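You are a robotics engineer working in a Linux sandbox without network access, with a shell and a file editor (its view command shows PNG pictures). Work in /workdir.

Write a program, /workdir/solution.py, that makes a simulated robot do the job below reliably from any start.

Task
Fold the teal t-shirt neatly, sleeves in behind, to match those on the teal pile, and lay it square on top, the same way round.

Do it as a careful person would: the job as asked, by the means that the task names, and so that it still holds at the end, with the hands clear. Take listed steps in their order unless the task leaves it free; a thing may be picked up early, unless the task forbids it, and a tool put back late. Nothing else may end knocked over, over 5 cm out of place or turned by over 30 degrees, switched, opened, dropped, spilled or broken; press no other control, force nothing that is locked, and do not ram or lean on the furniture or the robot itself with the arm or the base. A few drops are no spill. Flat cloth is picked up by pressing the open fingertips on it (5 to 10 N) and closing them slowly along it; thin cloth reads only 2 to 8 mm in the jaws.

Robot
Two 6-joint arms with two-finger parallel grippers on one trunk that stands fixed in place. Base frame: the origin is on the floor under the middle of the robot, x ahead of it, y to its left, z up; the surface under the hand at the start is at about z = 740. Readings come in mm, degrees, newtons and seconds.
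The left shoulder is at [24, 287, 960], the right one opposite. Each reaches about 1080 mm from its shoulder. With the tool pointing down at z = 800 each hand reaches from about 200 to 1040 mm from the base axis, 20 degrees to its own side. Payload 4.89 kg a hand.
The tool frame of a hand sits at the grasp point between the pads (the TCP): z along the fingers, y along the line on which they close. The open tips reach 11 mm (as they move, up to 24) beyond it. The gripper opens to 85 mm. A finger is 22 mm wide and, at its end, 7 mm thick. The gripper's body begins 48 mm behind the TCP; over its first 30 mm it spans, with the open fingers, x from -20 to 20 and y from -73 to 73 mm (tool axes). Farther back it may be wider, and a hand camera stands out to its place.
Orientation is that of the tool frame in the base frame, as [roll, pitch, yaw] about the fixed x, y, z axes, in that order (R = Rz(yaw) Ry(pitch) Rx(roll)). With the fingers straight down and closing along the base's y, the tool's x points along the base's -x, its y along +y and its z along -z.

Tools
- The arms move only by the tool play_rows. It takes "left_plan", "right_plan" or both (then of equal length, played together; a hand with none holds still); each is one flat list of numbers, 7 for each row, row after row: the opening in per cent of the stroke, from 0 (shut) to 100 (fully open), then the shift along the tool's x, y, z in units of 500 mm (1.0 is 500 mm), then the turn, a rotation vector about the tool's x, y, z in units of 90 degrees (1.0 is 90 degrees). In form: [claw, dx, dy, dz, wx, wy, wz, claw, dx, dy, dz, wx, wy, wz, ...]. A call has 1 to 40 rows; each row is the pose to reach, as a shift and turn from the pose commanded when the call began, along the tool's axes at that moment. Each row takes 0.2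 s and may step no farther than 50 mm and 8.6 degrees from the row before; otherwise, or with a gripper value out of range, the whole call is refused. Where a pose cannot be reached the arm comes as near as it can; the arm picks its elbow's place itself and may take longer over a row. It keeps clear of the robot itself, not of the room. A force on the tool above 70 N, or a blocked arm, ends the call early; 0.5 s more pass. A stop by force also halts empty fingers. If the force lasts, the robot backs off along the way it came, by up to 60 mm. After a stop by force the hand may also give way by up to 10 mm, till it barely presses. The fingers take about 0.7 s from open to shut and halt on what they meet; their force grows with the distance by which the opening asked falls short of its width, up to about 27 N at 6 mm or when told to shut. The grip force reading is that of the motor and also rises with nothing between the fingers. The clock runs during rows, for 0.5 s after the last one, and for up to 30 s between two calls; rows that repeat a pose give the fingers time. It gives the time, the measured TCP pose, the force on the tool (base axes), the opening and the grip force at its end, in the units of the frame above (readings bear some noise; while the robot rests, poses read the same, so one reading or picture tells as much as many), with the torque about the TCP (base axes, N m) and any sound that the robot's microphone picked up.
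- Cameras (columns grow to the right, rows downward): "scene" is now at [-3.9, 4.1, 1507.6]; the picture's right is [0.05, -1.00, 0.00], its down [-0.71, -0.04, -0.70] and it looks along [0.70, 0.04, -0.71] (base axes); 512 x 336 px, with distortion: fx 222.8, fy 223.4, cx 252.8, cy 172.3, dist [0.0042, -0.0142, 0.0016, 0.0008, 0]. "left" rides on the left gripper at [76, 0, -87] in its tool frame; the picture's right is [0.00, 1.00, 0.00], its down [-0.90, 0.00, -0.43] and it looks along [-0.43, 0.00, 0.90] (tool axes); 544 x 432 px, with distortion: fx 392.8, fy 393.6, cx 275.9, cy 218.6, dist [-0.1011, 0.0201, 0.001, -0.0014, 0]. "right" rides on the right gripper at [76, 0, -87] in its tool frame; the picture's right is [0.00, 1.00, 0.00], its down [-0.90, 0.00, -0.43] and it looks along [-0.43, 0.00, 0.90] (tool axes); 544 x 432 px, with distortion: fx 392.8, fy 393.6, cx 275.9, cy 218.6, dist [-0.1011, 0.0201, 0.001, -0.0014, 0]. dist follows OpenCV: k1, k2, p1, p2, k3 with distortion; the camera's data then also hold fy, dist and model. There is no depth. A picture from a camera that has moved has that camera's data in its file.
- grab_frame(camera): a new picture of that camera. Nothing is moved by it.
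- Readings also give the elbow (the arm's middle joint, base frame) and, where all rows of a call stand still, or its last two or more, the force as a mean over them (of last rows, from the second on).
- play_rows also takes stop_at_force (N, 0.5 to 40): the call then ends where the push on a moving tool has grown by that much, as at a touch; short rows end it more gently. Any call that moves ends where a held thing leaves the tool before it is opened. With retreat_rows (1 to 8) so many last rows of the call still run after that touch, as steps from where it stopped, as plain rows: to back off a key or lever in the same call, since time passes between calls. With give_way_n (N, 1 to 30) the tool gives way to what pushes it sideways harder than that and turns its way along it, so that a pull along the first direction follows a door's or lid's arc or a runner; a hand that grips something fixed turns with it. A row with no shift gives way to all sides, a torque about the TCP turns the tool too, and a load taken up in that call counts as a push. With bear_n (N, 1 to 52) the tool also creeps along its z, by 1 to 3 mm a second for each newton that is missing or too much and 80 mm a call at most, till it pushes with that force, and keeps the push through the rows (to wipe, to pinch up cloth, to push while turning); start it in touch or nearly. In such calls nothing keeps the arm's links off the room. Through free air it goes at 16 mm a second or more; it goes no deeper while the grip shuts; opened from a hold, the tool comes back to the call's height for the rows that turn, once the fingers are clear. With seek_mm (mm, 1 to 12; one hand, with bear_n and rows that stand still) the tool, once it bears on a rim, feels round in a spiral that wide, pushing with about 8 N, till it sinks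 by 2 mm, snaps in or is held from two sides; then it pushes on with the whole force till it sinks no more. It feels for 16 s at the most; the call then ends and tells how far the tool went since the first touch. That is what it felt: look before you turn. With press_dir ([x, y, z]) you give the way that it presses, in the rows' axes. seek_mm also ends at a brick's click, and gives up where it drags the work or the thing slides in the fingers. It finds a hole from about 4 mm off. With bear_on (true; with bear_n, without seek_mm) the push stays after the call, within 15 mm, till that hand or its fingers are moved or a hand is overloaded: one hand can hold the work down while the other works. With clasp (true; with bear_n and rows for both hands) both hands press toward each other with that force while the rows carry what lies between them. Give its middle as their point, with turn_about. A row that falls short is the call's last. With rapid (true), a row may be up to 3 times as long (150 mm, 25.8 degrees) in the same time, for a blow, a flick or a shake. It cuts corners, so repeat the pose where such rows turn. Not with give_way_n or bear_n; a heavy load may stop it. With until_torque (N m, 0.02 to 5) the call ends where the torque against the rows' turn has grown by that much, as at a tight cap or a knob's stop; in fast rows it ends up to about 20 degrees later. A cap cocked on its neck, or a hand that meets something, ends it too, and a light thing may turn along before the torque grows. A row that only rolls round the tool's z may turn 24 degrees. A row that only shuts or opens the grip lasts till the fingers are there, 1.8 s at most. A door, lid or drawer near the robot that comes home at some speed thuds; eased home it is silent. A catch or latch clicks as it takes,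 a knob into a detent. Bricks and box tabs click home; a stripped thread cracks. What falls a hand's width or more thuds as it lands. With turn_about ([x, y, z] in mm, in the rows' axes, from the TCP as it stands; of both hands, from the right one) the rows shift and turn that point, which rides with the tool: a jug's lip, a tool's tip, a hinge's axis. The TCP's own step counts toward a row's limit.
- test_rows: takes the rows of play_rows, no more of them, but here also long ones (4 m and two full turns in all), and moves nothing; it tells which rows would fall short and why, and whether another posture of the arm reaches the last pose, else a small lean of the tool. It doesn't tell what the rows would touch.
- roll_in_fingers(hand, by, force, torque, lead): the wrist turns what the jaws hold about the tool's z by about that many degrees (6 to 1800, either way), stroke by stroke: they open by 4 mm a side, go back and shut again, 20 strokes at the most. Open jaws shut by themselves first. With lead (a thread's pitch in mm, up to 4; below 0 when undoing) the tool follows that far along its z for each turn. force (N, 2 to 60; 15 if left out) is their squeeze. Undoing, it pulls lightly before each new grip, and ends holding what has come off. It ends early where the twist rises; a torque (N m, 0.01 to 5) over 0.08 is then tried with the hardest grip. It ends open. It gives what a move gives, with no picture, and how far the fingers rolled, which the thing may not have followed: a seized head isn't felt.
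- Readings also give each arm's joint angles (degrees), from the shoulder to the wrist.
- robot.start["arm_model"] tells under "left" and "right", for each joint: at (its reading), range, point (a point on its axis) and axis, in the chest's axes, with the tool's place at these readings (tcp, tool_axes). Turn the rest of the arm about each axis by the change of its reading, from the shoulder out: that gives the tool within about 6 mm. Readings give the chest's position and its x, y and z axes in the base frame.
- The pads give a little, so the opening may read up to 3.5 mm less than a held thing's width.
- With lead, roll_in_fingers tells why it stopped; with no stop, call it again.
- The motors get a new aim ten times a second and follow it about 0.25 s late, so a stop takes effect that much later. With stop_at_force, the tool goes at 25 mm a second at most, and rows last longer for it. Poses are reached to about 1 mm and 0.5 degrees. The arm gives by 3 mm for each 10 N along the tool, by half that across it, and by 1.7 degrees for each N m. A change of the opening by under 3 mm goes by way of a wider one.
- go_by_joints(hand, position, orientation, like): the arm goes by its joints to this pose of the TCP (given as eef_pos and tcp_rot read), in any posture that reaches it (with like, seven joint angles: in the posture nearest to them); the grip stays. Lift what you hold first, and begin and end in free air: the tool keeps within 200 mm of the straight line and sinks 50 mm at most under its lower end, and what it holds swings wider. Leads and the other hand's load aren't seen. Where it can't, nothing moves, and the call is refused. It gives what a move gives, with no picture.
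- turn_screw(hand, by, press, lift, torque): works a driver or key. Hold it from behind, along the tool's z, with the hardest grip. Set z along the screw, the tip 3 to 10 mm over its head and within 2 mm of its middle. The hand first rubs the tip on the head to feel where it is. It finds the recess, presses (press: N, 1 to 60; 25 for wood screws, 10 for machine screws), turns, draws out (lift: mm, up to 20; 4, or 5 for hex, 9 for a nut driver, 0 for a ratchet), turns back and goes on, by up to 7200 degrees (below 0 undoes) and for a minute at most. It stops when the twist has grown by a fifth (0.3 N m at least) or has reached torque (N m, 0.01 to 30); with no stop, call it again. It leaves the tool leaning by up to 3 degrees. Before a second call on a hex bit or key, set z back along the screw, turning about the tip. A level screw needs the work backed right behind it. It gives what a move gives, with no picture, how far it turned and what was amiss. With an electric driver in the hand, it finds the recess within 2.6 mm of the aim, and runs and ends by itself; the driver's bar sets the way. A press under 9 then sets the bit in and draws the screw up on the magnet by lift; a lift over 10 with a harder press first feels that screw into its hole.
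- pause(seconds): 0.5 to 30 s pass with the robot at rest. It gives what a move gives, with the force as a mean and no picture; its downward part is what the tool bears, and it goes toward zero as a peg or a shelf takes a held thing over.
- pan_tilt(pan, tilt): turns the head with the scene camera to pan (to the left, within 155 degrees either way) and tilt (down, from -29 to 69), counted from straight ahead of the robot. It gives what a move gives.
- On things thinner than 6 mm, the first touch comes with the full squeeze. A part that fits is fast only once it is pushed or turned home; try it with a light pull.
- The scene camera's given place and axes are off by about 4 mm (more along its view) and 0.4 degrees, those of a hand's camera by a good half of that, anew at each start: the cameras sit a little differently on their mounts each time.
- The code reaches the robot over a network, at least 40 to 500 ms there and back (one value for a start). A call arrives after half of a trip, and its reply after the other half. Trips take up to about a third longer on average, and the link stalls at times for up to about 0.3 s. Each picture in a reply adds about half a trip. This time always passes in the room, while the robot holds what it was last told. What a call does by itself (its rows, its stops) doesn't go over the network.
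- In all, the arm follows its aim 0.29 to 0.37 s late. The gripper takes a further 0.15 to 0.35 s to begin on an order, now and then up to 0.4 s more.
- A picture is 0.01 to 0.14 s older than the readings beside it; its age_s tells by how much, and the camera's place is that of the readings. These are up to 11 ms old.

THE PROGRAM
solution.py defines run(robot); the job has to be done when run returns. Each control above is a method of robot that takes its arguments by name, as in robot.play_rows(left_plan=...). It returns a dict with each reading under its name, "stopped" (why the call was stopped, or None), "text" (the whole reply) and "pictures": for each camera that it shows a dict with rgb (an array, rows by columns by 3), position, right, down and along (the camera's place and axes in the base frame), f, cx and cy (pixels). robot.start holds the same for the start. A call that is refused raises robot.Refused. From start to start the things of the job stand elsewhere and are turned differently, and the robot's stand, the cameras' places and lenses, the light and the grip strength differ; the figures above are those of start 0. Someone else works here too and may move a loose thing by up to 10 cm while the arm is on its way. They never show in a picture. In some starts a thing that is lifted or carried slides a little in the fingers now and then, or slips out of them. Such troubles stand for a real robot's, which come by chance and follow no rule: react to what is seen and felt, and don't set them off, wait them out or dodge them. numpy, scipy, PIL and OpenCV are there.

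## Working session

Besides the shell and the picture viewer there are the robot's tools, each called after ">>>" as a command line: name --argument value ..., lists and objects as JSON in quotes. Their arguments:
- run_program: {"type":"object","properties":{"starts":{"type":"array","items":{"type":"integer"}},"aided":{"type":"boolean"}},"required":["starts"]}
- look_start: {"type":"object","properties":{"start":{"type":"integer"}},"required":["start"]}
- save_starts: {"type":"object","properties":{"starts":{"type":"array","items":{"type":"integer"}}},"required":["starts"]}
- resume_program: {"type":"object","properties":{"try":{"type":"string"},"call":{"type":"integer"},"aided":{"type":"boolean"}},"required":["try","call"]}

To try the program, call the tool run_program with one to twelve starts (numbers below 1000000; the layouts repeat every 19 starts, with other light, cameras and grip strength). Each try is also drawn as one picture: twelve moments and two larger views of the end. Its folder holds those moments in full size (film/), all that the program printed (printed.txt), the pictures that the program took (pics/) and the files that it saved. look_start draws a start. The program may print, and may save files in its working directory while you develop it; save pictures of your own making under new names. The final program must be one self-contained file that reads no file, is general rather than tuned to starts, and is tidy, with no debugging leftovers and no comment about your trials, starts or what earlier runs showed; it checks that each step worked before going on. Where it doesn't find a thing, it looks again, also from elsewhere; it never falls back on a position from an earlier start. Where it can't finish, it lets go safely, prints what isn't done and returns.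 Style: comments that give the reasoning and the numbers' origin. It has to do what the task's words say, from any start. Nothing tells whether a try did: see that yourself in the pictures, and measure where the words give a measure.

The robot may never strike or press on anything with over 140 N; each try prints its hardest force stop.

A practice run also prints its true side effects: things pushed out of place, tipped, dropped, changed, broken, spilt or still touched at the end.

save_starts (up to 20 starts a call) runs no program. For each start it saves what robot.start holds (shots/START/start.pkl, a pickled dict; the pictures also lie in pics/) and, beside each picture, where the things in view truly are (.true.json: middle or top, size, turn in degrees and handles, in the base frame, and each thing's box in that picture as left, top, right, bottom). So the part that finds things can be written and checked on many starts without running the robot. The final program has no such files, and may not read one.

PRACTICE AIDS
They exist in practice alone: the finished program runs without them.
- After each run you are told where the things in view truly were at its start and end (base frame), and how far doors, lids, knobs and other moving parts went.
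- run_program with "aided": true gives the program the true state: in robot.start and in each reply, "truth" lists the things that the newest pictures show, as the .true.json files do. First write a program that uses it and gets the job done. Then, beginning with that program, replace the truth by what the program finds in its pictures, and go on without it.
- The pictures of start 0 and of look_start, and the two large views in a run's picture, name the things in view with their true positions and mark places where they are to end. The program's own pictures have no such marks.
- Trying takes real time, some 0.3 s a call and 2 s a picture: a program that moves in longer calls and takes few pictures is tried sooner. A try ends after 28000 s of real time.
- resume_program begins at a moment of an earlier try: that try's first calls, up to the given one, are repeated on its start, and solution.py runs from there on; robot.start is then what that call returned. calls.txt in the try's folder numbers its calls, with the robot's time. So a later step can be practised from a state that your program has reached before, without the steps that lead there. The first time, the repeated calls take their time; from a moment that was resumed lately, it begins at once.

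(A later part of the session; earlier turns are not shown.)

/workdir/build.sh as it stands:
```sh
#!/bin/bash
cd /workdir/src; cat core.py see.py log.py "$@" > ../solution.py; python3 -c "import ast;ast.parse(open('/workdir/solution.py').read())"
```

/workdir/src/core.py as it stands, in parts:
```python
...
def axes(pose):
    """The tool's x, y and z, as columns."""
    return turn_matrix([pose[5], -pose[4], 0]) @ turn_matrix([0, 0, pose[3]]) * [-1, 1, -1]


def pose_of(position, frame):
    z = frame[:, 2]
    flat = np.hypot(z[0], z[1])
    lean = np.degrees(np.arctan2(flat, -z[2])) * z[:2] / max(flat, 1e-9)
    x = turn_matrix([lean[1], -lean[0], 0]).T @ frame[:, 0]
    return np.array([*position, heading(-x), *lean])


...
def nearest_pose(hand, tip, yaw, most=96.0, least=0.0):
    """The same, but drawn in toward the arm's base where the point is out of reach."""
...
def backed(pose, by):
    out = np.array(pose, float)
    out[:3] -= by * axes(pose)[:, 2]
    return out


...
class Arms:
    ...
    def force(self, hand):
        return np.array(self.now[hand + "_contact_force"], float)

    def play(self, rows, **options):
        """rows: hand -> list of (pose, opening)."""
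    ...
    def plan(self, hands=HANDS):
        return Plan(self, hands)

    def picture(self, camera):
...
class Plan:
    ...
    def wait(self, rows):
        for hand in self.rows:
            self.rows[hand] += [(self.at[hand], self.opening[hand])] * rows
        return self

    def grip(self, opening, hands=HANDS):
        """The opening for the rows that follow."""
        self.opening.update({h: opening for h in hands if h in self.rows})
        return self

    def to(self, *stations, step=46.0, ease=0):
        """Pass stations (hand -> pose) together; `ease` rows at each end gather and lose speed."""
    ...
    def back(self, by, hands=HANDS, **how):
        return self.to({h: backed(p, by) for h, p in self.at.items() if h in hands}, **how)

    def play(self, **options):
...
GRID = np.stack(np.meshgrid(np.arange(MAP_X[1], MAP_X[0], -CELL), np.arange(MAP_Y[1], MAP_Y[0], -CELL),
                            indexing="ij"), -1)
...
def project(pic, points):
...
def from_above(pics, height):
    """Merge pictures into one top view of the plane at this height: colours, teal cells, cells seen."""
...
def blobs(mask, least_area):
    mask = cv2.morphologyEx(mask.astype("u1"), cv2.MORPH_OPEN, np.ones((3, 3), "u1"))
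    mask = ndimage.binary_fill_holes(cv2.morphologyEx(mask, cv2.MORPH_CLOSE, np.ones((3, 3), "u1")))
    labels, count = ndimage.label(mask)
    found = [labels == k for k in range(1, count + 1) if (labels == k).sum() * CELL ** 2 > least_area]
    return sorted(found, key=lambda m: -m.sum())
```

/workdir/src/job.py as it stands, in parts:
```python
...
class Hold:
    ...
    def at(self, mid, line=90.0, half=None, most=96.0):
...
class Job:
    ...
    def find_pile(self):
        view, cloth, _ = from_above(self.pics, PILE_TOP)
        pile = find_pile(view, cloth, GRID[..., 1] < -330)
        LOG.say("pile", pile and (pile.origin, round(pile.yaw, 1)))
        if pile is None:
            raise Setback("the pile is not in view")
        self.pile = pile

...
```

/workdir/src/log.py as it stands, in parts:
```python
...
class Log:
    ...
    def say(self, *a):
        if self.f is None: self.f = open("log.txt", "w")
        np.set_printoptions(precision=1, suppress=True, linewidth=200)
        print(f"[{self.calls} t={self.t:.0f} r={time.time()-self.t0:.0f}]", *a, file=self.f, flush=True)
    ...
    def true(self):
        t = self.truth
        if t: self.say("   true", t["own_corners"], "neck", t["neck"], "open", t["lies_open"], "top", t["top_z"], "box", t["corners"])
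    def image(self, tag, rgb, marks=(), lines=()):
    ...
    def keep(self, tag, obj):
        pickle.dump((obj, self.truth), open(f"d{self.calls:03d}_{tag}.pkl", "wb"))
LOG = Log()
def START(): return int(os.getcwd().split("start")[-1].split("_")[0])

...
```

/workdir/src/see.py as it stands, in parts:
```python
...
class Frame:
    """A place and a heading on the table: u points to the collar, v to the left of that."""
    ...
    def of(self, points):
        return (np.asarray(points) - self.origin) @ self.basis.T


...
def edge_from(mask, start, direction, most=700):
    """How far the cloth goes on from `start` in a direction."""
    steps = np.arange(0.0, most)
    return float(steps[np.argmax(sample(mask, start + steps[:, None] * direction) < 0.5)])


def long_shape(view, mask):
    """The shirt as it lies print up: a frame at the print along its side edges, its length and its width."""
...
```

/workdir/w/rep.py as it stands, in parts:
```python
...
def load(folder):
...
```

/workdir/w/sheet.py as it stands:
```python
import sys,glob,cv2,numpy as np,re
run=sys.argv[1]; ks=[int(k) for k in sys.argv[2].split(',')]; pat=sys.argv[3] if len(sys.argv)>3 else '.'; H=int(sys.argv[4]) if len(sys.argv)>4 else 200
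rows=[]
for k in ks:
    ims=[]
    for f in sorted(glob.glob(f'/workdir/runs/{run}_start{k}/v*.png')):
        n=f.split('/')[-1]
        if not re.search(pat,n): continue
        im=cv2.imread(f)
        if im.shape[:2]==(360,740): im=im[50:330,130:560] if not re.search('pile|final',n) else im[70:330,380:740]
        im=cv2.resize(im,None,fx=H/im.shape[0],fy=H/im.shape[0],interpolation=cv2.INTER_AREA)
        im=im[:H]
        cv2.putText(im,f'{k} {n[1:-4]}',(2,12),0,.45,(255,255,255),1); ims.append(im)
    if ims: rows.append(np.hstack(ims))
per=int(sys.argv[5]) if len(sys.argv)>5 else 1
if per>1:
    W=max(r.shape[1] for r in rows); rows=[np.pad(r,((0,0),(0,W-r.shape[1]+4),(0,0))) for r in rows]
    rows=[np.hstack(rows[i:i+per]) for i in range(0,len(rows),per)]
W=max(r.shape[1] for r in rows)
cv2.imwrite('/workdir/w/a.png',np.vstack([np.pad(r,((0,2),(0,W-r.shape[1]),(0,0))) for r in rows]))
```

```bash
cd /workdir; cat > src/e4.py <<'EOF'

PILE_TOP = 779.0
def main(robot):
    k = START(); a = Arms(robot)
    def look(y, x=670):
        a.plan().grip(85).to({"left": nearest_pose("left", [600, 300, 1240], 0), "right": nearest_pose("right", [x, y, 1240], 0)}).play()
        pics = [a.picture("right")]
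        view, cloth, _ = from_above(pics, PILE_TOP)
        p = find_pile(view, cloth, GRID[..., 1] < -300)
        LOG.image("pile", view); LOG.keep("pile", pics)
        LOG.say("pile", p and (p.origin, round(p.yaw, 1)))
        return p
    pile = look(-450)
    lean = (42, 38, 45)[k % 3]
    def hook(fr, v, z=753.5, lean=lean):
        pose = np.array([*fr.at(0, v), z, fr.yaw + 90, *(lean * -fr.basis[1])])
        pose[:3] -= 11 * axes(pose)[:, 2]
        return pose
    def state(tag):
        LOG.say(tag, pile.of(a.pose("right")[:2]), round(a.pose("right")[2], 1), a.force("right"))
    if k % 4 == 3:
        p = np.array([*pile.at(0, 0), PILE_TOP + 11 + 4, pile.yaw + 90, 0, 0])
        a.plan(["right"]).to({"right": backed(p, 80)}).back(-80, step=20).play()
        a.plan(["right"]).wait(4).to({"right": p + [0, 45, 0, 0, 0, 0]}, step=6).play(bear_n=(8, 16, 30)[k % 3])
        state("dragged")
        a.plan(["right"]).back(100).play()
    else:
        p = hook(pile, -143 - 46)
        a.plan(["right"]).to({"right": backed(p, 150)}).back(-100).play()
        a.plan(["right"]).to({"right": p}, step=10).play(stop_at_force=12)
        state("down")
        for v in (-175, -160, -145, -130):
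            a.plan(["right"]).to({"right": hook(pile, v)}, step=8).play(**({"stop_at_force": 30} if k % 2 else {}))
            state("pull")
        a.plan(["right"]).to({"right": hook(pile, -140)}, step=10).back(120).play()
    now = look(-420)
    p = hook(now, 143 + 30, 752, 35)
    a.plan(["right"]).to({"right": backed(p, 150)}).back(-100).play()
    a.plan(["right"]).to({"right": p}, step=10).play(stop_at_force=12)
    state("down")
    for v in (180, 165, 152):
        a.plan(["right"]).to({"right": hook(pile, v, 752, 35)}, step=8).play()
        state("push")
    a.plan(["right"]).back(120).play()
    look(-450)
EOF
./build.sh e4.py
```

```text
(no output)
```

>>> run_program --starts '[0,1,2,3,4,5,7,11]' --aided true

```text
start 0: the program ran to its end; ended at 35 s after 19 calls; force stops 0; side effects: none; picture: runs/008_start0/film.png
truly, at the start (base frame, mm): teal t-shirt middle [858.0, -53.0, 761.0], its own corners (two of the hem, then the upper outer ends) [[750.0, -203.0, 742.0], [793.0, -244.0, 742.0], [943.0, -48.0, 786.0], [806.0, -109.0, 767.0]], the middle of its top edge [834.0, 120.0, 767.0], 24% lying open; folded teal t-shirt middle [861.0, -474.0, 769.0], turned -93.0 degrees; folded teal t-shirt middle [878.0, -487.0, 749.0], turned -96.0 degrees
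truly, at the end (base frame, mm): teal t-shirt middle [861.0, -111.0, 760.0], its own corners (two of the hem, then the upper outer ends) [[753.0, -244.0, 742.0], [798.0, -282.0, 742.0], [942.0, -110.0, 787.0], [805.0, -160.0, 767.0]], the middle of its top edge [845.0, 66.0, 767.0], 23% lying open

start 1: the program ran to its end; ended at 35 s after 19 calls; force stops 0; side effects: none; picture: runs/008_start1/film.png
truly, at the start (base frame, mm): teal t-shirt middle [810.0, -39.0, 761.0], its own corners (two of the hem, then the upper outer ends) [[691.0, -181.0, 742.0], [732.0, -225.0, 742.0], [895.0, -40.0, 786.0], [755.0, -91.0, 767.0]], the middle of its top edge [799.0, 135.0, 767.0], 24% lying open; folded teal t-shirt middle [862.0, -488.0, 769.0], turned -88.0 degrees; folded teal t-shirt middle [880.0, -494.0, 749.0], turned -91.0 degrees
truly, at the end (base frame, mm): teal t-shirt middle [808.0, -51.0, 761.0], its own corners (two of the hem, then the upper outer ends) [[689.0, -183.0, 742.0], [741.0, -270.0, 742.0], [890.0, -53.0, 787.0], [749.0, -96.0, 767.0]], the middle of its top edge [802.0, 128.0, 767.0], 24% lying open

start 2: the program ran to its end; ended at 35 s after 19 calls; force stops 0; side effects: none; picture: runs/008_start2/film.png
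truly, at the start (base frame, mm): teal t-shirt middle [799.0, -152.0, 761.0], its own corners (two of the hem, then the upper outer ends) [[705.0, -310.0, 742.0], [752.0, -348.0, 742.0], [884.0, -139.0, 786.0], [753.0, -212.0, 767.0]], the middle of its top edge [761.0, 18.0, 767.0], 24% lying open; folded teal t-shirt middle [815.0, -584.0, 769.0], turned -91.0 degrees; folded teal t-shirt middle [832.0, -593.0, 749.0], turned -93.0 degrees
truly, at the end (base frame, mm): teal t-shirt middle [807.0, -200.0, 760.0], its own corners (two of the hem, then the upper outer ends) [[704.0, -340.0, 742.0], [760.0, -398.0, 742.0], [890.0, -192.0, 787.0], [755.0, -251.0, 767.0]], the middle of its top edge [781.0, -22.0, 767.0], 24% lying open

start 3: the program ran to its end; ended at 30 s after 15 calls; force stops 0; side effects: none; picture: runs/008_start3/film.png
truly, at the start (base frame, mm): teal t-shirt middle [801.0, -94.0, 761.0], its own corners (two of the hem, then the upper outer ends) [[637.0, -180.0, 742.0], [658.0, -237.0, 742.0], [879.0, -128.0, 786.0], [730.0, -121.0, 767.0]], the middle of its top edge [857.0, 71.0, 767.0], 24% lying open; folded teal t-shirt middle [798.0, -526.0, 769.0], turned -89.0 degrees; folded teal t-shirt middle [816.0, -533.0, 749.0], turned -92.0 degrees
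truly, at the end (base frame, mm): teal t-shirt middle [796.0, -123.0, 760.0], its own corners (two of the hem, then the upper outer ends) [[629.0, -216.0, 742.0], [659.0, -300.0, 742.0], [874.0, -151.0, 787.0], [725.0, -142.0, 766.0]], the middle of its top edge [854.0, 49.0, 767.0], 25% lying open

start 4: the program ran to its end; ended at 36 s after 19 calls; force stops 0; side effects: none; picture: runs/008_start4/film.png
truly, at the start (base frame, mm): teal t-shirt middle [797.0, -16.0, 761.0], its own corners (two of the hem, then the upper outer ends) [[712.0, -180.0, 742.0], [761.0, -215.0, 742.0], [881.0, 1.0, 786.0], [755.0, -79.0, 767.0]], the middle of its top edge [749.0, 151.0, 767.0], 24% lying open
truly, at the end (base frame, mm): teal t-shirt middle [797.0, -16.0, 761.0], its own corners (two of the hem, then the upper outer ends) [[712.0, -180.0, 742.0], [761.0, -215.0, 742.0], [881.0, 1.0, 786.0], [755.0, -79.0, 767.0]], the middle of its top edge [749.0, 151.0, 767.0], 24% lying open

start 5: the program ran to its end; ended at 35 s after 19 calls; force stops 0; side effects: none; picture: runs/008_start5/film.png
truly, at the start (base frame, mm): teal t-shirt middle [837.0, -22.0, 761.0], its own corners (two of the hem, then the upper outer ends) [[675.0, -111.0, 742.0], [697.0, -167.0, 742.0], [916.0, -54.0, 786.0], [767.0, -50.0, 767.0]], the middle of its top edge [890.0, 144.0, 767.0], 24% lying open; folded teal t-shirt middle [799.0, -488.0, 769.0], turned -90.0 degrees; folded teal t-shirt middle [817.0, -496.0, 749.0], turned -92.0 degrees
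truly, at the end (base frame, mm): teal t-shirt middle [837.0, -22.0, 761.0], its own corners (two of the hem, then the upper outer ends) [[675.0, -111.0, 742.0], [697.0, -167.0, 742.0], [916.0, -54.0, 786.0], [767.0, -50.0, 767.0]], the middle of its top edge [890.0, 144.0, 767.0], 24% lying open

start 7: the program ran to its end; ended at 34 s after 15 calls; force stops 0; side effects: none; picture: runs/008_start7/film.png
truly, at the start (base frame, mm): teal t-shirt middle [792.0, -7.0, 761.0], its own corners (two of the hem, then the upper outer ends) [[641.0, -113.0, 742.0], [669.0, -167.0, 742.0], [875.0, -30.0, 786.0], [726.0, -43.0, 767.0]], the middle of its top edge [826.0, 164.0, 767.0], 24% lying open; folded teal t-shirt middle [824.0, -484.0, 769.0], turned -88.0 degrees; folded teal t-shirt middle [842.0, -489.0, 749.0], turned -90.0 degrees
truly, at the end (base frame, mm): teal t-shirt middle [792.0, -7.0, 761.0], its own corners (two of the hem, then the upper outer ends) [[641.0, -113.0, 742.0], [669.0, -167.0, 742.0], [874.0, -30.0, 786.0], [726.0, -43.0, 767.0]], the middle of its top edge [826.0, 164.0, 767.0], 24% lying open

start 11: the program ran to its end; ended at 29 s after 15 calls; force stops 0; side effects: none; picture: runs/008_start11/film.png
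truly, at the start (base frame, mm): teal t-shirt middle [785.0, -76.0, 761.0], its own corners (two of the hem, then the upper outer ends) [[677.0, -226.0, 742.0], [721.0, -268.0, 742.0], [870.0, -71.0, 786.0], [734.0, -132.0, 767.0]], the middle of its top edge [761.0, 97.0, 767.0], 24% lying open; folded teal t-shirt middle [870.0, -526.0, 769.0], turned -91.0 degrees; folded teal t-shirt middle [887.0, -536.0, 749.0], turned -94.0 degrees
truly, at the end (base frame, mm): teal t-shirt middle [787.0, -111.0, 760.0], its own corners (two of the hem, then the upper outer ends) [[669.0, -247.0, 742.0], [725.0, -301.0, 742.0], [870.0, -109.0, 787.0], [730.0, -157.0, 767.0]], the middle of its top edge [776.0, 69.0, 767.0], 25% lying open
```

```bash
cd /workdir; for k in 0 1 2 4 5 3 7 11; do echo == $k; cut -c1-150 runs/008_start$k/log.txt | sed 's/^\[\([0-9]*\) t=[0-9]* r=[0-9]*\]/\1/' ; done
```

```text
== 0
2 pile (array([ 860.6, -475.7]), -3.4)
3    true pile ([878.0, -487.0, 749.0], -96.0)
3    true pile ([861.0, -474.0, 769.0], -93.0)
4 down [  -0.2 -181.7] 762.3 [0.1 0.4 0.7]
5 pull [   0.4 -168.6] 762.5 [ 0.1 -1.7  0.4]
6    true pile ([878.0, -482.0, 749.0], -96.0)
6    true pile ([862.0, -461.0, 768.0], -93.0)
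6 pull [   0.7 -153.2] 763.0 [-1.3 -2.9  3.9]
7    true pile ([878.0, -473.0, 749.0], -96.0)
7    true pile ([861.0, -447.0, 767.0], -93.0)
7 pull [  -0.5 -138.9] 763.2 [-2.5 -6.   6.9]
8    true pile ([879.0, -457.0, 749.0], -95.0)
8    true pile ([862.0, -431.0, 766.0], -93.0)
8 pull [   0.5 -123.1] 763.3 [-1.5 -7.2 11.3]
9    true pile ([861.0, -428.0, 769.0], -93.0)
9    true pile ([878.0, -453.0, 749.0], -95.0)
11 pile (array([ 860.6, -429.5]), -1.3)
13 down [ -8.9 224. ] 762.9 [0.4 0.8 1.9]
14    true pile ([859.0, -443.0, 769.0], -95.0)
14    true pile ([878.0, -458.0, 749.0], -96.0)
14 push [ -0.6 187.4] 760.1 [-0.4  2.8  2.2]
15    true pile ([857.0, -458.0, 769.0], -97.0)
15    true pile ([876.0, -470.0, 749.0], -96.0)
15 push [  1.2 171.6] 760.9 [0.7 1.5 1.6]
16    true pile ([853.0, -472.0, 769.0], -97.0)
16    true pile ([873.0, -481.0, 749.0], -97.0)
16 push [ -0.3 157.6] 761.6 [0.6 2.5 2.2]
17    true pile ([873.0, -482.0, 749.0], -97.0)
19 pile (array([ 853.8, -473.1]), -7.3)
19 end
== 1
2 pile (array([ 860.5, -490.3]), 2.1)
3    true pile ([862.0, -488.0, 769.0], -88.0)
3    true pile ([880.0, -494.0, 749.0], -91.0)
4 down [  -0.4 -181.6] 761.5 [-0.4  0.5 -0.3]
5 pull [  -0.7 -168.2] 762.4 [ 0.1 -0.6 -0.3]
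6    true pile ([880.0, -492.0, 749.0], -91.0)
6    true pile ([863.0, -480.0, 768.0], -88.0)
6 pull [  -0.1 -154.8] 762.4 [-0.7 -2.8  3.3]
7    true pile ([880.0, -480.0, 749.0], -90.0)
7    true pile ([863.0, -465.0, 768.0], -88.0)
7 pull [   1.  -138.4] 763.2 [ 0.  -3.6  4.4]
8    true pile ([876.0, -465.0, 749.0], -90.0)
8    true pile ([860.0, -451.0, 769.0], -88.0)
8 pull [  -1.8 -123. ] 764.1 [ 1.4 -4.5  7. ]
9    true pile ([860.0, -450.0, 769.0], -88.0)
11 pile (array([ 858.1, -455.1]), 1.9)
13 down [ -0.2 213.5] 759.2 [-0.4  0.2  0. ]
14    true pile ([860.0, -454.0, 769.0], -88.0)
14 push [  0.5 188. ] 760.4 [ 0.3  1.6 -1. ]
15    true pile ([876.0, -467.0, 749.0], -90.0)
15    true pile ([858.0, -471.0, 770.0], -89.0)
15 push [ -0.6 171.6] 762.8 [-0.4  2.2  0.8]
16    true pile ([878.0, -477.0, 749.0], -90.0)
16    true pile ([858.0, -485.0, 769.0], -89.0)
16 push [ -0.9 159.2] 763.6 [-1.4  4.8  6.5]
19 pile (array([ 857.5, -484.6]), 0.9)
19 end
== 2
2 pile (array([ 815.4, -584.5]), -1.1)
3    true pile ([832.0, -593.0, 749.0], -93.0)
3    true pile ([815.0, -584.0, 769.0], -91.0)
4 down [  -1.3 -181.5] 760.0 [-0.2 -0.3 -0.1]
5    true pile ([832.0, -590.0, 749.0], -93.0)
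5    true pile ([816.0, -578.0, 769.0], -91.0)
5 pull [   2.  -167.9] 761.9 [ 0.  -1.6  2.7]
6    true pile ([832.0, -582.0, 749.0], -93.0)
6    true pile ([814.0, -564.0, 767.0], -91.0)
6 pull [   0.4 -153. ] 761.2 [-1.  -3.1  4.9]
7    true pile ([832.0, -573.0, 749.0], -93.0)
7    true pile ([815.0, -550.0, 765.0], -91.0)
7 pull [   0.2 -137.8] 761.1 [ 0.2 -3.3  4. ]
8    true pile ([832.0, -559.0, 749.0], -93.0)
8    true pile ([814.0, -534.0, 766.0], -90.0)
8 pull [   0.2 -122. ] 761.9 [ 0.1 -2.5  5.1]
9    true pile ([814.0, -534.0, 769.0], -90.0)
11 pile (array([ 814.5, -536. ]), 0.0)
13 down [ -5.2 231.4] 761.3 [-0.2  0.7  0.7]
14    true pile ([812.0, -552.0, 769.0], -92.0)
14    true pile ([831.0, -561.0, 749.0], -93.0)
14 push [ -0.7 186.8] 761.5 [ 1.3  2.3 -0.4]
15    true pile ([829.0, -574.0, 749.0], -94.0)
15    true pile ([809.0, -569.0, 769.0], -94.0)
15 push [  0.1 171.2] 762.0 [-0.4  2.5 -0.4]
16    true pile ([826.0, -586.0, 749.0], -95.0)
16    true pile ([806.0, -581.0, 769.0], -95.0)
16 push [ -0.1 159.5] 761.3 [0.1 2.4 1.7]
19 pile (array([ 806.7, -581.3]), -5.3)
19 end
== 4
2 pile (array([ 887.4, -484.7]), 2.3)
3    true pile ([891.0, -483.0, 769.0], -87.0)
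3    true pile ([907.0, -487.0, 749.0], -90.0)
4 down [   0.2 -181.9] 761.8 [-0.5  0.3 -0.1]
5 pull [   0.1 -168.5] 761.9 [ 0.2  0.1 -0.1]
6    true pile ([907.0, -485.0, 749.0], -90.0)
6    true pile ([890.0, -475.0, 769.0], -87.0)
6 pull [   0.2 -153.2] 763.7 [-0.2 -3.1  2.4]
7    true pile ([907.0, -476.0, 749.0], -90.0)
7    true pile ([890.0, -463.0, 768.0], -88.0)
7 pull [  -0.1 -140.2] 764.1 [-0.6 -5.2  5.3]
8    true pile ([906.0, -460.0, 749.0], -90.0)
8    true pile ([889.0, -447.0, 767.0], -87.0)
8 pull [   0.4 -124.1] 764.4 [-0.5 -6.8 10.9]
9    true pile ([888.0, -444.0, 769.0], -87.0)
9    true pile ([905.0, -457.0, 749.0], -89.0)
11 pile (array([ 884.8, -449. ]), 2.1)
13 down [ -0.2 215.2] 761.9 [ 0.1  0.6 -0.2]
14    true pile ([888.0, -452.0, 770.0], -88.0)
14 push [ -0.6 185.8] 761.0 [ 0.9  0.3 -1.4]
15    true pile ([905.0, -460.0, 749.0], -89.0)
15    true pile ([887.0, -464.0, 769.0], -88.0)
15 push [ -0.5 172.8] 762.2 [-0.5  1.7  2.1]
16    true pile ([908.0, -470.0, 749.0], -89.0)
16    true pile ([889.0, -479.0, 769.0], -88.0)
16 push [  0.7 159.4] 763.5 [-0.4  5.7  8.2]
19 pile (array([ 885.3, -478.9]), 1.9)
19 end
== 5
2 pile (array([ 799.4, -491. ]), 0.0)
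3    true pile ([817.0, -496.0, 749.0], -92.0)
3    true pile ([799.0, -488.0, 769.0], -90.0)
4 down [   0.3 -180. ] 762.3 [ 0.4  0.  -0.3]
5    true pile ([816.0, -495.0, 749.0], -92.0)
5    true pile ([799.0, -485.0, 769.0], -90.0)
5 pull [  -0.5 -168.2] 762.0 [ 0.5 -2.7  2.1]
6    true pile ([816.0, -487.0, 749.0], -92.0)
6    true pile ([797.0, -470.0, 767.0], -89.0)
6 pull [  -0.9 -151.5] 762.4 [-0.9 -2.2  3.7]
7    true pile ([817.0, -479.0, 749.0], -92.0)
7    true pile ([799.0, -458.0, 763.0], -89.0)
7 pull [   0.4 -138.5] 761.4 [-1.7 -3.6  5.7]
8    true pile ([817.0, -465.0, 749.0], -92.0)
8    true pile ([799.0, -442.0, 764.0], -90.0)
8 pull [   1.  -122.1] 761.7 [-2.5 -4.7  6.9]
9    true pile ([799.0, -442.0, 769.0], -90.0)
11 pile (array([ 799.1, -447.2]), 1.5)
13 down [ -4.  223.2] 762.7 [0.1 0.6 0.6]
14    true pile ([799.0, -456.0, 769.0], -91.0)
14 push [  0.  186.5] 761.2 [ 0.4  0.5 -1.2]
15    true pile ([817.0, -472.0, 749.0], -92.0)
15    true pile ([798.0, -472.0, 769.0], -91.0)
15 push [ -0.8 171.9] 761.5 [0.6 2.8 2.4]
16    true pile ([819.0, -483.0, 749.0], -92.0)
16    true pile ([799.0, -485.0, 769.0], -91.0)
16 push [  0.  158.6] 762.0 [-1.2  4.   5.8]
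19 pile (array([ 797.7, -487.3]), -0.8)
19 end
== 3
2 pile (array([ 797.5, -527.1]), 0.9)
3    true pile ([798.0, -526.0, 769.0], -89.0)
3    true pile ([816.0, -533.0, 749.0], -92.0)
4    true pile ([798.0, -489.0, 768.0], -90.0)
4    true pile ([816.0, -496.0, 749.0], -92.0)
4 dragged [ 1.  43.3] 786.8 [ 0.5 -4.   6.4]
5    true pile ([798.0, -488.0, 769.0], -90.0)
7 pile (array([ 797.1, -489.4]), 0.8)
9 down [ -0.6 216.3] 758.8 [-0.3  0.4  2.2]
10    true pile ([798.0, -492.0, 769.0], -90.0)
10    true pile ([816.0, -498.0, 749.0], -92.0)
10 push [  1.  186.8] 760.1 [0.4 1.8 0.6]
11    true pile ([798.0, -507.0, 770.0], -89.0)
11    true pile ([817.0, -510.0, 749.0], -92.0)
11 push [ -0.4 172. ] 762.0 [ 0.1  1.5 -0.2]
12    true pile ([800.0, -522.0, 769.0], -89.0)
12    true pile ([819.0, -523.0, 749.0], -91.0)
12 push [  0.5 158.3] 761.8 [-0.4  1.9  1.9]
15 pile (array([ 798.8, -522.5]), 0.8)
15 end
== 7
2 pile (array([ 826.2, -487.2]), 2.2)
3    true pile ([824.0, -484.0, 769.0], -88.0)
3    true pile ([842.0, -489.0, 749.0], -90.0)
4    true pile ([827.0, -444.0, 767.0], -88.0)
4    true pile ([845.0, -449.0, 749.0], -91.0)
4 dragged [ 3.3 41.2] 785.6 [ 0.  -8.3 14. ]
5    true pile ([826.0, -443.0, 769.0], -88.0)
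5    true pile ([844.0, -449.0, 749.0], -91.0)
7 pile (array([ 829. , -446.4]), 1.8)
9 down [  5.6 220.2] 758.5 [-0.1 -0.3 -1.2]
10    true pile ([825.0, -452.0, 770.0], -88.0)
10    true pile ([844.0, -453.0, 749.0], -91.0)
10 push [  0.1 186.4] 761.1 [0.7 2.5 1.9]
11    true pile ([845.0, -465.0, 749.0], -90.0)
11    true pile ([826.0, -468.0, 769.0], -88.0)
11 push [ -0.3 171.9] 761.7 [-1.5  3.7  4.7]
12    true pile ([847.0, -476.0, 749.0], -90.0)
12    true pile ([828.0, -481.0, 769.0], -88.0)
12 push [  0.7 159. ] 762.3 [-2.1  3.7  6.7]
15 pile (array([ 829.4, -482.4]), 1.2)
15 end
== 11
2 pile (array([ 872.1, -525. ]), -1.2)
3    true pile ([870.0, -526.0, 769.0], -91.0)
3    true pile ([887.0, -536.0, 749.0], -94.0)
4    true pile ([874.0, -491.0, 767.0], -91.0)
4    true pile ([892.0, -501.0, 749.0], -94.0)
4 dragged [ 1.8 38. ] 784.2 [ -2.4 -15.5  29.9]
5    true pile ([873.0, -486.0, 769.0], -91.0)
5    true pile ([890.0, -496.0, 749.0], -94.0)
7 pile (array([ 875.8, -484.6]), -1.1)
9 down [  2.8 220. ] 761.2 [0.1 1.5 1.7]
10    true pile ([872.0, -490.0, 769.0], -91.0)
10 push [ -0.3 187.2] 760.5 [0.4 2.2 0.6]
11    true pile ([891.0, -508.0, 749.0], -93.0)
11    true pile ([872.0, -506.0, 770.0], -91.0)
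11 push [ -0.1 171.4] 762.2 [-0.4  3.9  2.2]
12    true pile ([891.0, -519.0, 749.0], -93.0)
12    true pile ([872.0, -519.0, 769.0], -91.0)
12 push [ -0.1 159.3] 762.3 [-0.9  4.9  5.2]
15 pile (array([ 874.1, -516.8]), -1.9)
15 end
```

View /workdir/runs/008_start0/film.png

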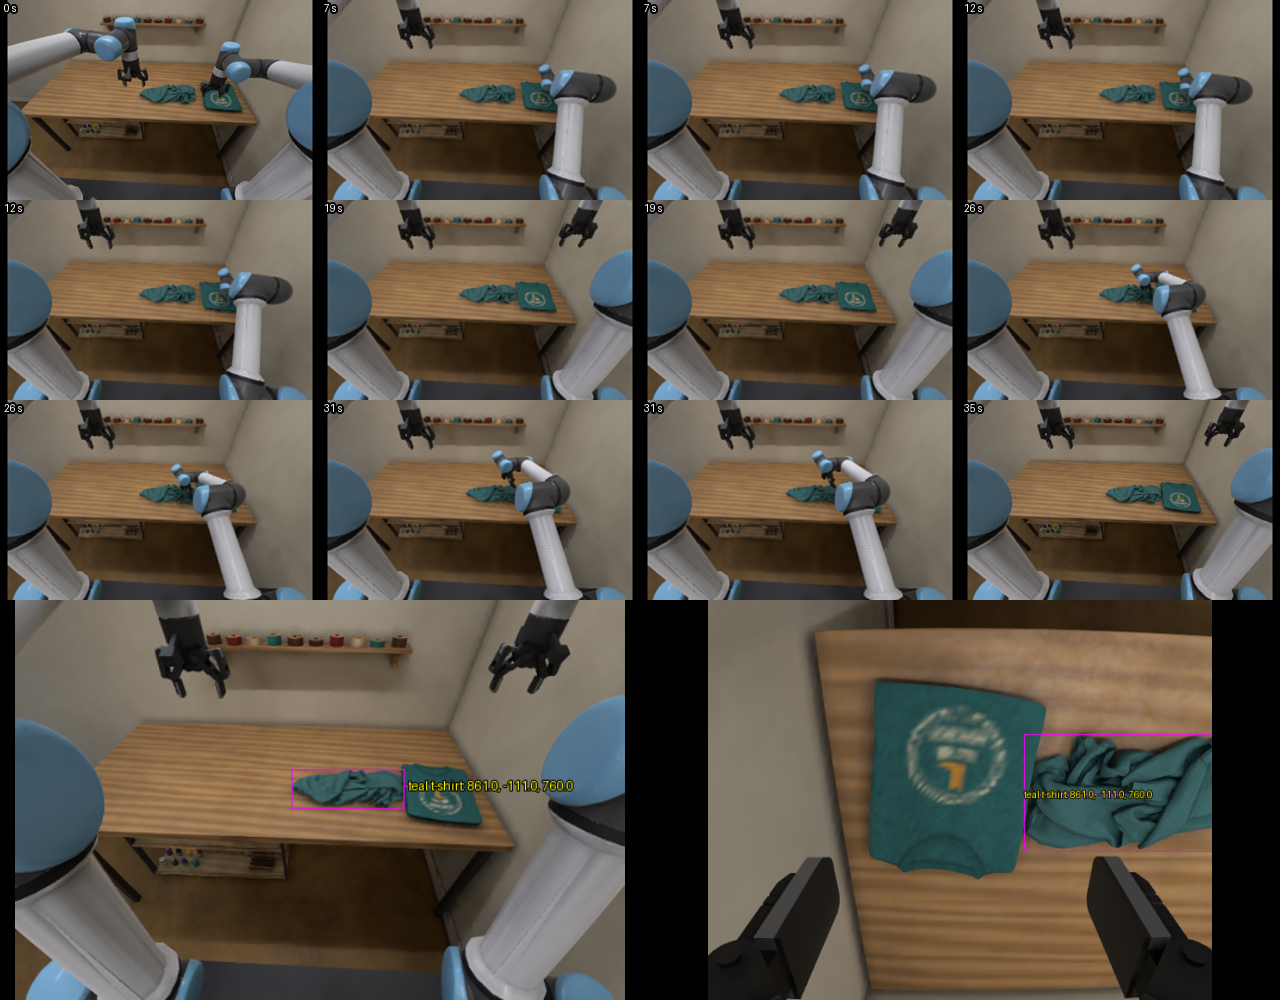

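```bash
cd /workdir; python3 w/sheet.py 007 12,13,14,15,16,17,18,19,20,21,22,23 'v03|v05' 190 2; ls runs/006_start0 runs/006_start4 | head -60
```

```text
runs/006_start0:
calls.txt
d005_look.pkl
d016_look.pkl
d022_hang.pkl
d029_look.pkl
d035_hang.pkl
d042_look.pkl
film
film.png
log.txt
pics
printed.txt
replies.txt
solution.py
v01_heap.png
v02_strip.png
v03_hang.png
v04_laid.png
v05_hang.png
v06_laid.png

runs/006_start4:
calls.txt
d005_look.pkl
d016_look.pkl
d022_preshake.pkl
d024_hang.pkl
d031_look.pkl
d037_preshake.pkl
d039_hang.pkl
d046_look.pkl
film
film.png
log.txt
pics
printed.txt
replies.txt
solution.py
v01_heap.png
v02_strip.png
v03_preshake.png
v04_hang.png
v05_laid.png
v06_preshake.png
v07_hang.png
v08_laid.png
```

View /workdir/w/a.png

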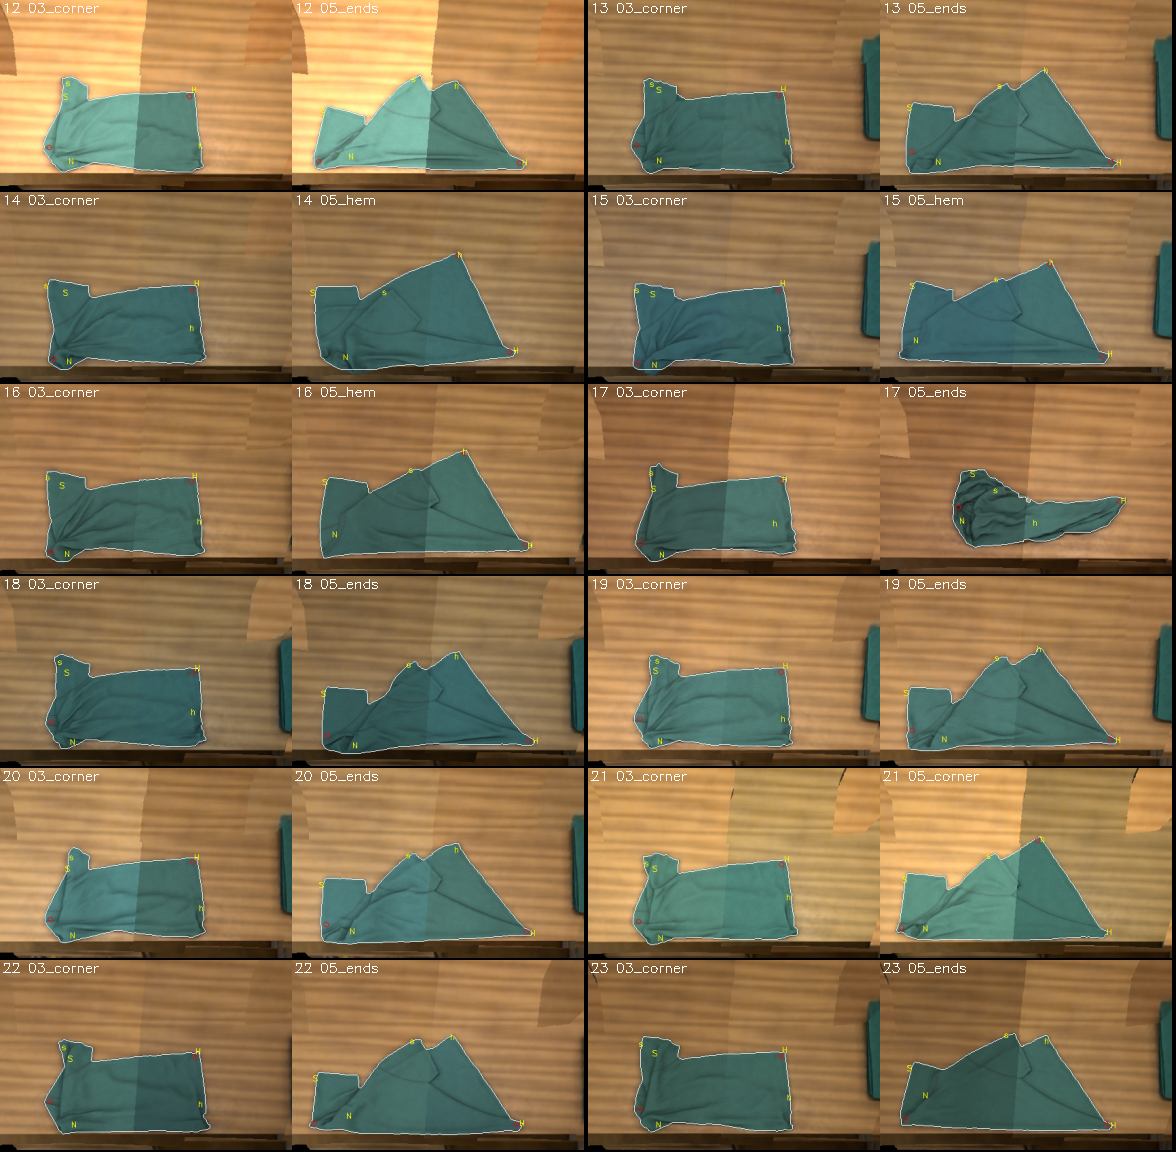

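```bash
cd /workdir; cat > w/t.py <<'EOF'
import pickle,glob,numpy as np,cv2
src=open('src/core.py').read()+open('src/see.py').read(); exec(src)
np.set_printoptions(precision=0,suppress=True,linewidth=200)
ims=[]
def rect(pics,fr,h,U=(-480,300),V=(-390,390),c=1.7):
    u,v=np.meshgrid(np.arange(U[1],U[0],-c),np.arange(V[1],V[0],-c),indexing='ij')
    P=np.dstack([fr.at(u,v),np.full(u.shape,h)]).astype('f4'); out=np.zeros((*u.shape,3),'u1'); best=np.zeros(u.shape)
    for p in pics:
        a,b=project(p,P); rel=p['position']-P; w=p['f']*rel[...,2]/np.sum(rel**2,-1)*cv2.remap(p['free'],a,b,cv2.INTER_NEAREST)
        m=w>best; out[m]=cv2.remap(p['rgb'],a,b,cv2.INTER_LINEAR)[m]; best[m]=w[m]
    out=cv2.convertScaleAbs(out[:,:,::-1],alpha=1.35)
    for q in (-139,139): cv2.line(out,(int((V[1]-q)/c),0),(int((V[1]-q)/c),2000),(255,255,255),1)
    return out
for k in (14,15,16):
    f=sorted(glob.glob(f'runs/007_start{k}/d04*_look.pkl'))[0]; pics,t=pickle.load(open(f,'rb'))
    view,cloth,_=from_above(pics,744); m=blobs(cloth&(GRID[...,1]>-300)&(GRID[...,0]>560),25000)[0]
    s=long_shape(view,m); fr=s['frame']; print(k,fr.origin,fr.yaw,{a:round(b,1) for a,b in s.items() if a!='frame'})
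    vs=np.array([200,143,100,70,0,-70,-100,-143,-200])
    print(' top',np.array([edge_from(m,fr.at(0,v),fr.basis[0]) for v in vs]),'\n hem',np.array([edge_from(m,fr.at(0,v),-fr.basis[0]) for v in vs]))
    print(' own',fr.of(np.array(t['own_corners'])[:,:2]).ravel(),fr.of(t['neck'][:2]))
    ims.append(rect(pics,fr,744))
pics,t=pickle.load(open('runs/008_start5/d002_pile.pkl','rb'))
view,cloth,_=from_above(pics,779); p=find_pile(view,cloth,GRID[...,1]<-300); fr=Frame(p.at(-68,0),p.yaw)
m=ndimage.binary_fill_holes(cloth); vs=np.array([130,110,90,70,35,0,-35,-70,-90,-110,-130])
print(' top',np.array([edge_from(m,fr.at(0,v),fr.basis[0]) for v in vs]),'\n hem',np.array([edge_from(m,fr.at(0,v),-fr.basis[0]) for v in vs]))
ims.append(rect(pics,fr,779))
cv2.imwrite('w/a.png',np.vstack([np.hstack(ims[:2]),np.hstack(ims[2:])]))
EOF
python3 w/t.py
```

```text
14 [806.   2.] 270.8997680233258 {'top': np.float64(238.6), 'hem': np.float64(405.0), 'left': np.float64(217.1), 'right': np.float64(-240.5), 'width': np.float64(457.6), 'rough': 2.0, 'taper': np.float64(-0.0)}
 top [154. 209. 225. 237. 239. 242. 232. 219. 201.] 
 hem [417. 413. 413. 411. 405. 396. 394. 392. 385.]
 own [-425.  208. -357. -221.  123. -241.   44.   62.] [238.  12.]
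15 [805.  30.] 271.1990025143683 {'top': np.float64(235.5), 'hem': np.float64(411.0), 'left': np.float64(216.4), 'right': np.float64(-223.4), 'width': np.float64(439.8), 'rough': 5.7, 'taper': np.float64(0.0)}
 top [ 74. 198. 217. 228. 227. 250. 237. 221. 207.] 
 hem [418. 409. 410. 411. 412. 409. 407. 401. 397.]
 own [-414.  200. -362. -221.  142. -126.   51.   62.] [224.   7.]
16 [812. -12.] 269.8413349653136 {'top': np.float64(233.2), 'hem': np.float64(421.0), 'left': np.float64(209.7), 'right': np.float64(-248.0), 'width': np.float64(457.7), 'rough': 14.4, 'taper': np.float64(-0.1)}
 top [  0. 197. 215. 229. 227. 247. 235. 223. 203.] 
 hem [  0. 437. 434. 431. 421. 409. 407. 403. 401.]
 own [-437.  176. -390. -242.  153. -198.   53.   20.] [223.  -1.]
 top [205. 208. 214. 228. 218. 218. 221. 230. 217. 213. 207.] 
 hem [102. 113. 113. 116. 116. 118. 116. 116. 113. 113. 110.]
```

View /workdir/w/a.png

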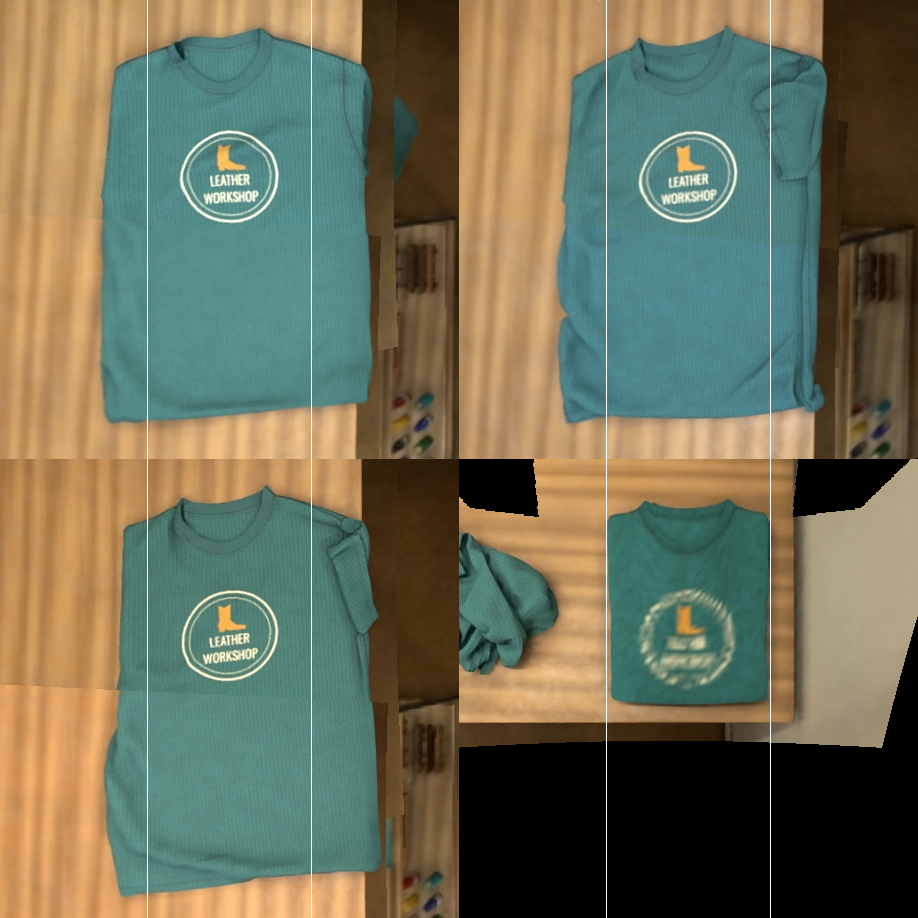

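```bash
cd /workdir; ls runs/007_*/v*shoulder*; python3 w/sheet.py 007 14,15,16,17 'shoulder|side' 280 2;  python3 w/sheet.py 007 14,15,16,17 'shoulder|side' 230 2; grep -h "hang\|taut" runs/007_start1[4-7]/log.txt | cut -c1-60 | awk '{printf "%s %s %s %s %s | ", $1,$4,$5,$6,$7} END{print ""}'
```

```text
runs/007_start14/v07_shoulder.png
runs/007_start15/v07_shoulder.png
runs/007_start16/v07_shoulder.png
runs/007_start17/v11_shoulder.png
[11 stopped: stopped in row | [11 taut 539 [(array([-0.4, -3.2, | [12 hang 320.0 572.0 0.0 | [21 stopped: stopped in row | [21 taut 647 [(array([-0.1, -1.8, | [22 hang 400.0 600.0 0.02 | [32 stopped: stopped in row | [32 taut 454 [(array([ 0.3, | [33 hang 644.0 428.0 0.41 | [42 stopped: stopped in row | [42 taut 570 [(array([ 0.4, | [43 hang 604.0 612.0 0.0 | [52 stopped: stopped in row | [52 taut 589 [(array([-0.4, -3.7, | [53 hang 456.0 596.0 0.0 | [63 taut 329 [(array([-0.2, -2.7, | [64 hang 452.0 408.0 0.25 | [10 stopped: stopped in row | [10 taut 544 [(array([ 0.6, | [11 hang 332.0 580.0 0.0 | [20 stopped: stopped in row | [20 taut 761 [(array([-0.5, -2.5, | [21 hang 388.0 640.0 0.0 | [30 stopped: stopped in row | [30 taut 440 [(array([ 0.5, | [31 hang 644.0 420.0 0.3 | [39 stopped: stopped in row | [39 taut 582 [(array([ 0. | [40 hang 620.0 600.0 0.0 | [51 taut 651 [(array([-1.2, -2.5, | [52 hang 492.0 628.0 0.0 | [62 stopped: stopped in row | [62 taut 294 [(array([ 0.6, | [63 hang 364.0 340.0 0.0 | [10 stopped: stopped in row | [10 taut 541 [(array([ 0. | [11 hang 328.0 580.0 0.0 | [20 stopped: stopped in row | [20 taut 773 [(array([ 0.6, | [21 hang 392.0 640.0 0.01 | [31 stopped: stopped in row | [31 taut 482 [(array([ 0.8, | [32 hang 644.0 448.0 0.37 | [40 stopped: stopped in row | [40 taut 578 [(array([ 0.7, | [41 hang 620.0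 636.0 0.0 | [50 stopped: stopped in row | [50 taut 600 [(array([ 0.3, | [51 hang 468.0 620.0 0.0 | [60 stopped: stopped in row | [60 taut 286 [(array([-0.6, -3.6, | [61 hang 396.0 392.0 0.0 | [10 stopped: stopped in row | [10 taut 530 [(array([-0.4, -2.6, | [11 hang 324.0 576.0 0.0 | [20 stopped: stopped in row | [20 taut 649 [(array([ 0.2, | [21 hang 436.0 560.0 0.0 | [33 stopped: stopped in row | [33 taut 751 [(array([ 0. | [34 hang 376.0 620.0 0.0 | [43 stopped: stopped in row | [43 taut 653 [(array([-1. , | [44 hang 452.0 588.0 0.58 | [54 stopped: stopped in row | [54 taut 472 [(array([ 0.1, | [55 hang 644.0 396.0 0.0 | [63 stopped: stopped in row | [63 taut 331 [(array([-1.4, -2.8, | [64 hang 588.0 392.0 0.27 | [73 stopped: stopped in row | [73 taut 628 [(array([ 0.8, | [74 hang 420.0 424.0 0.58 | 
```

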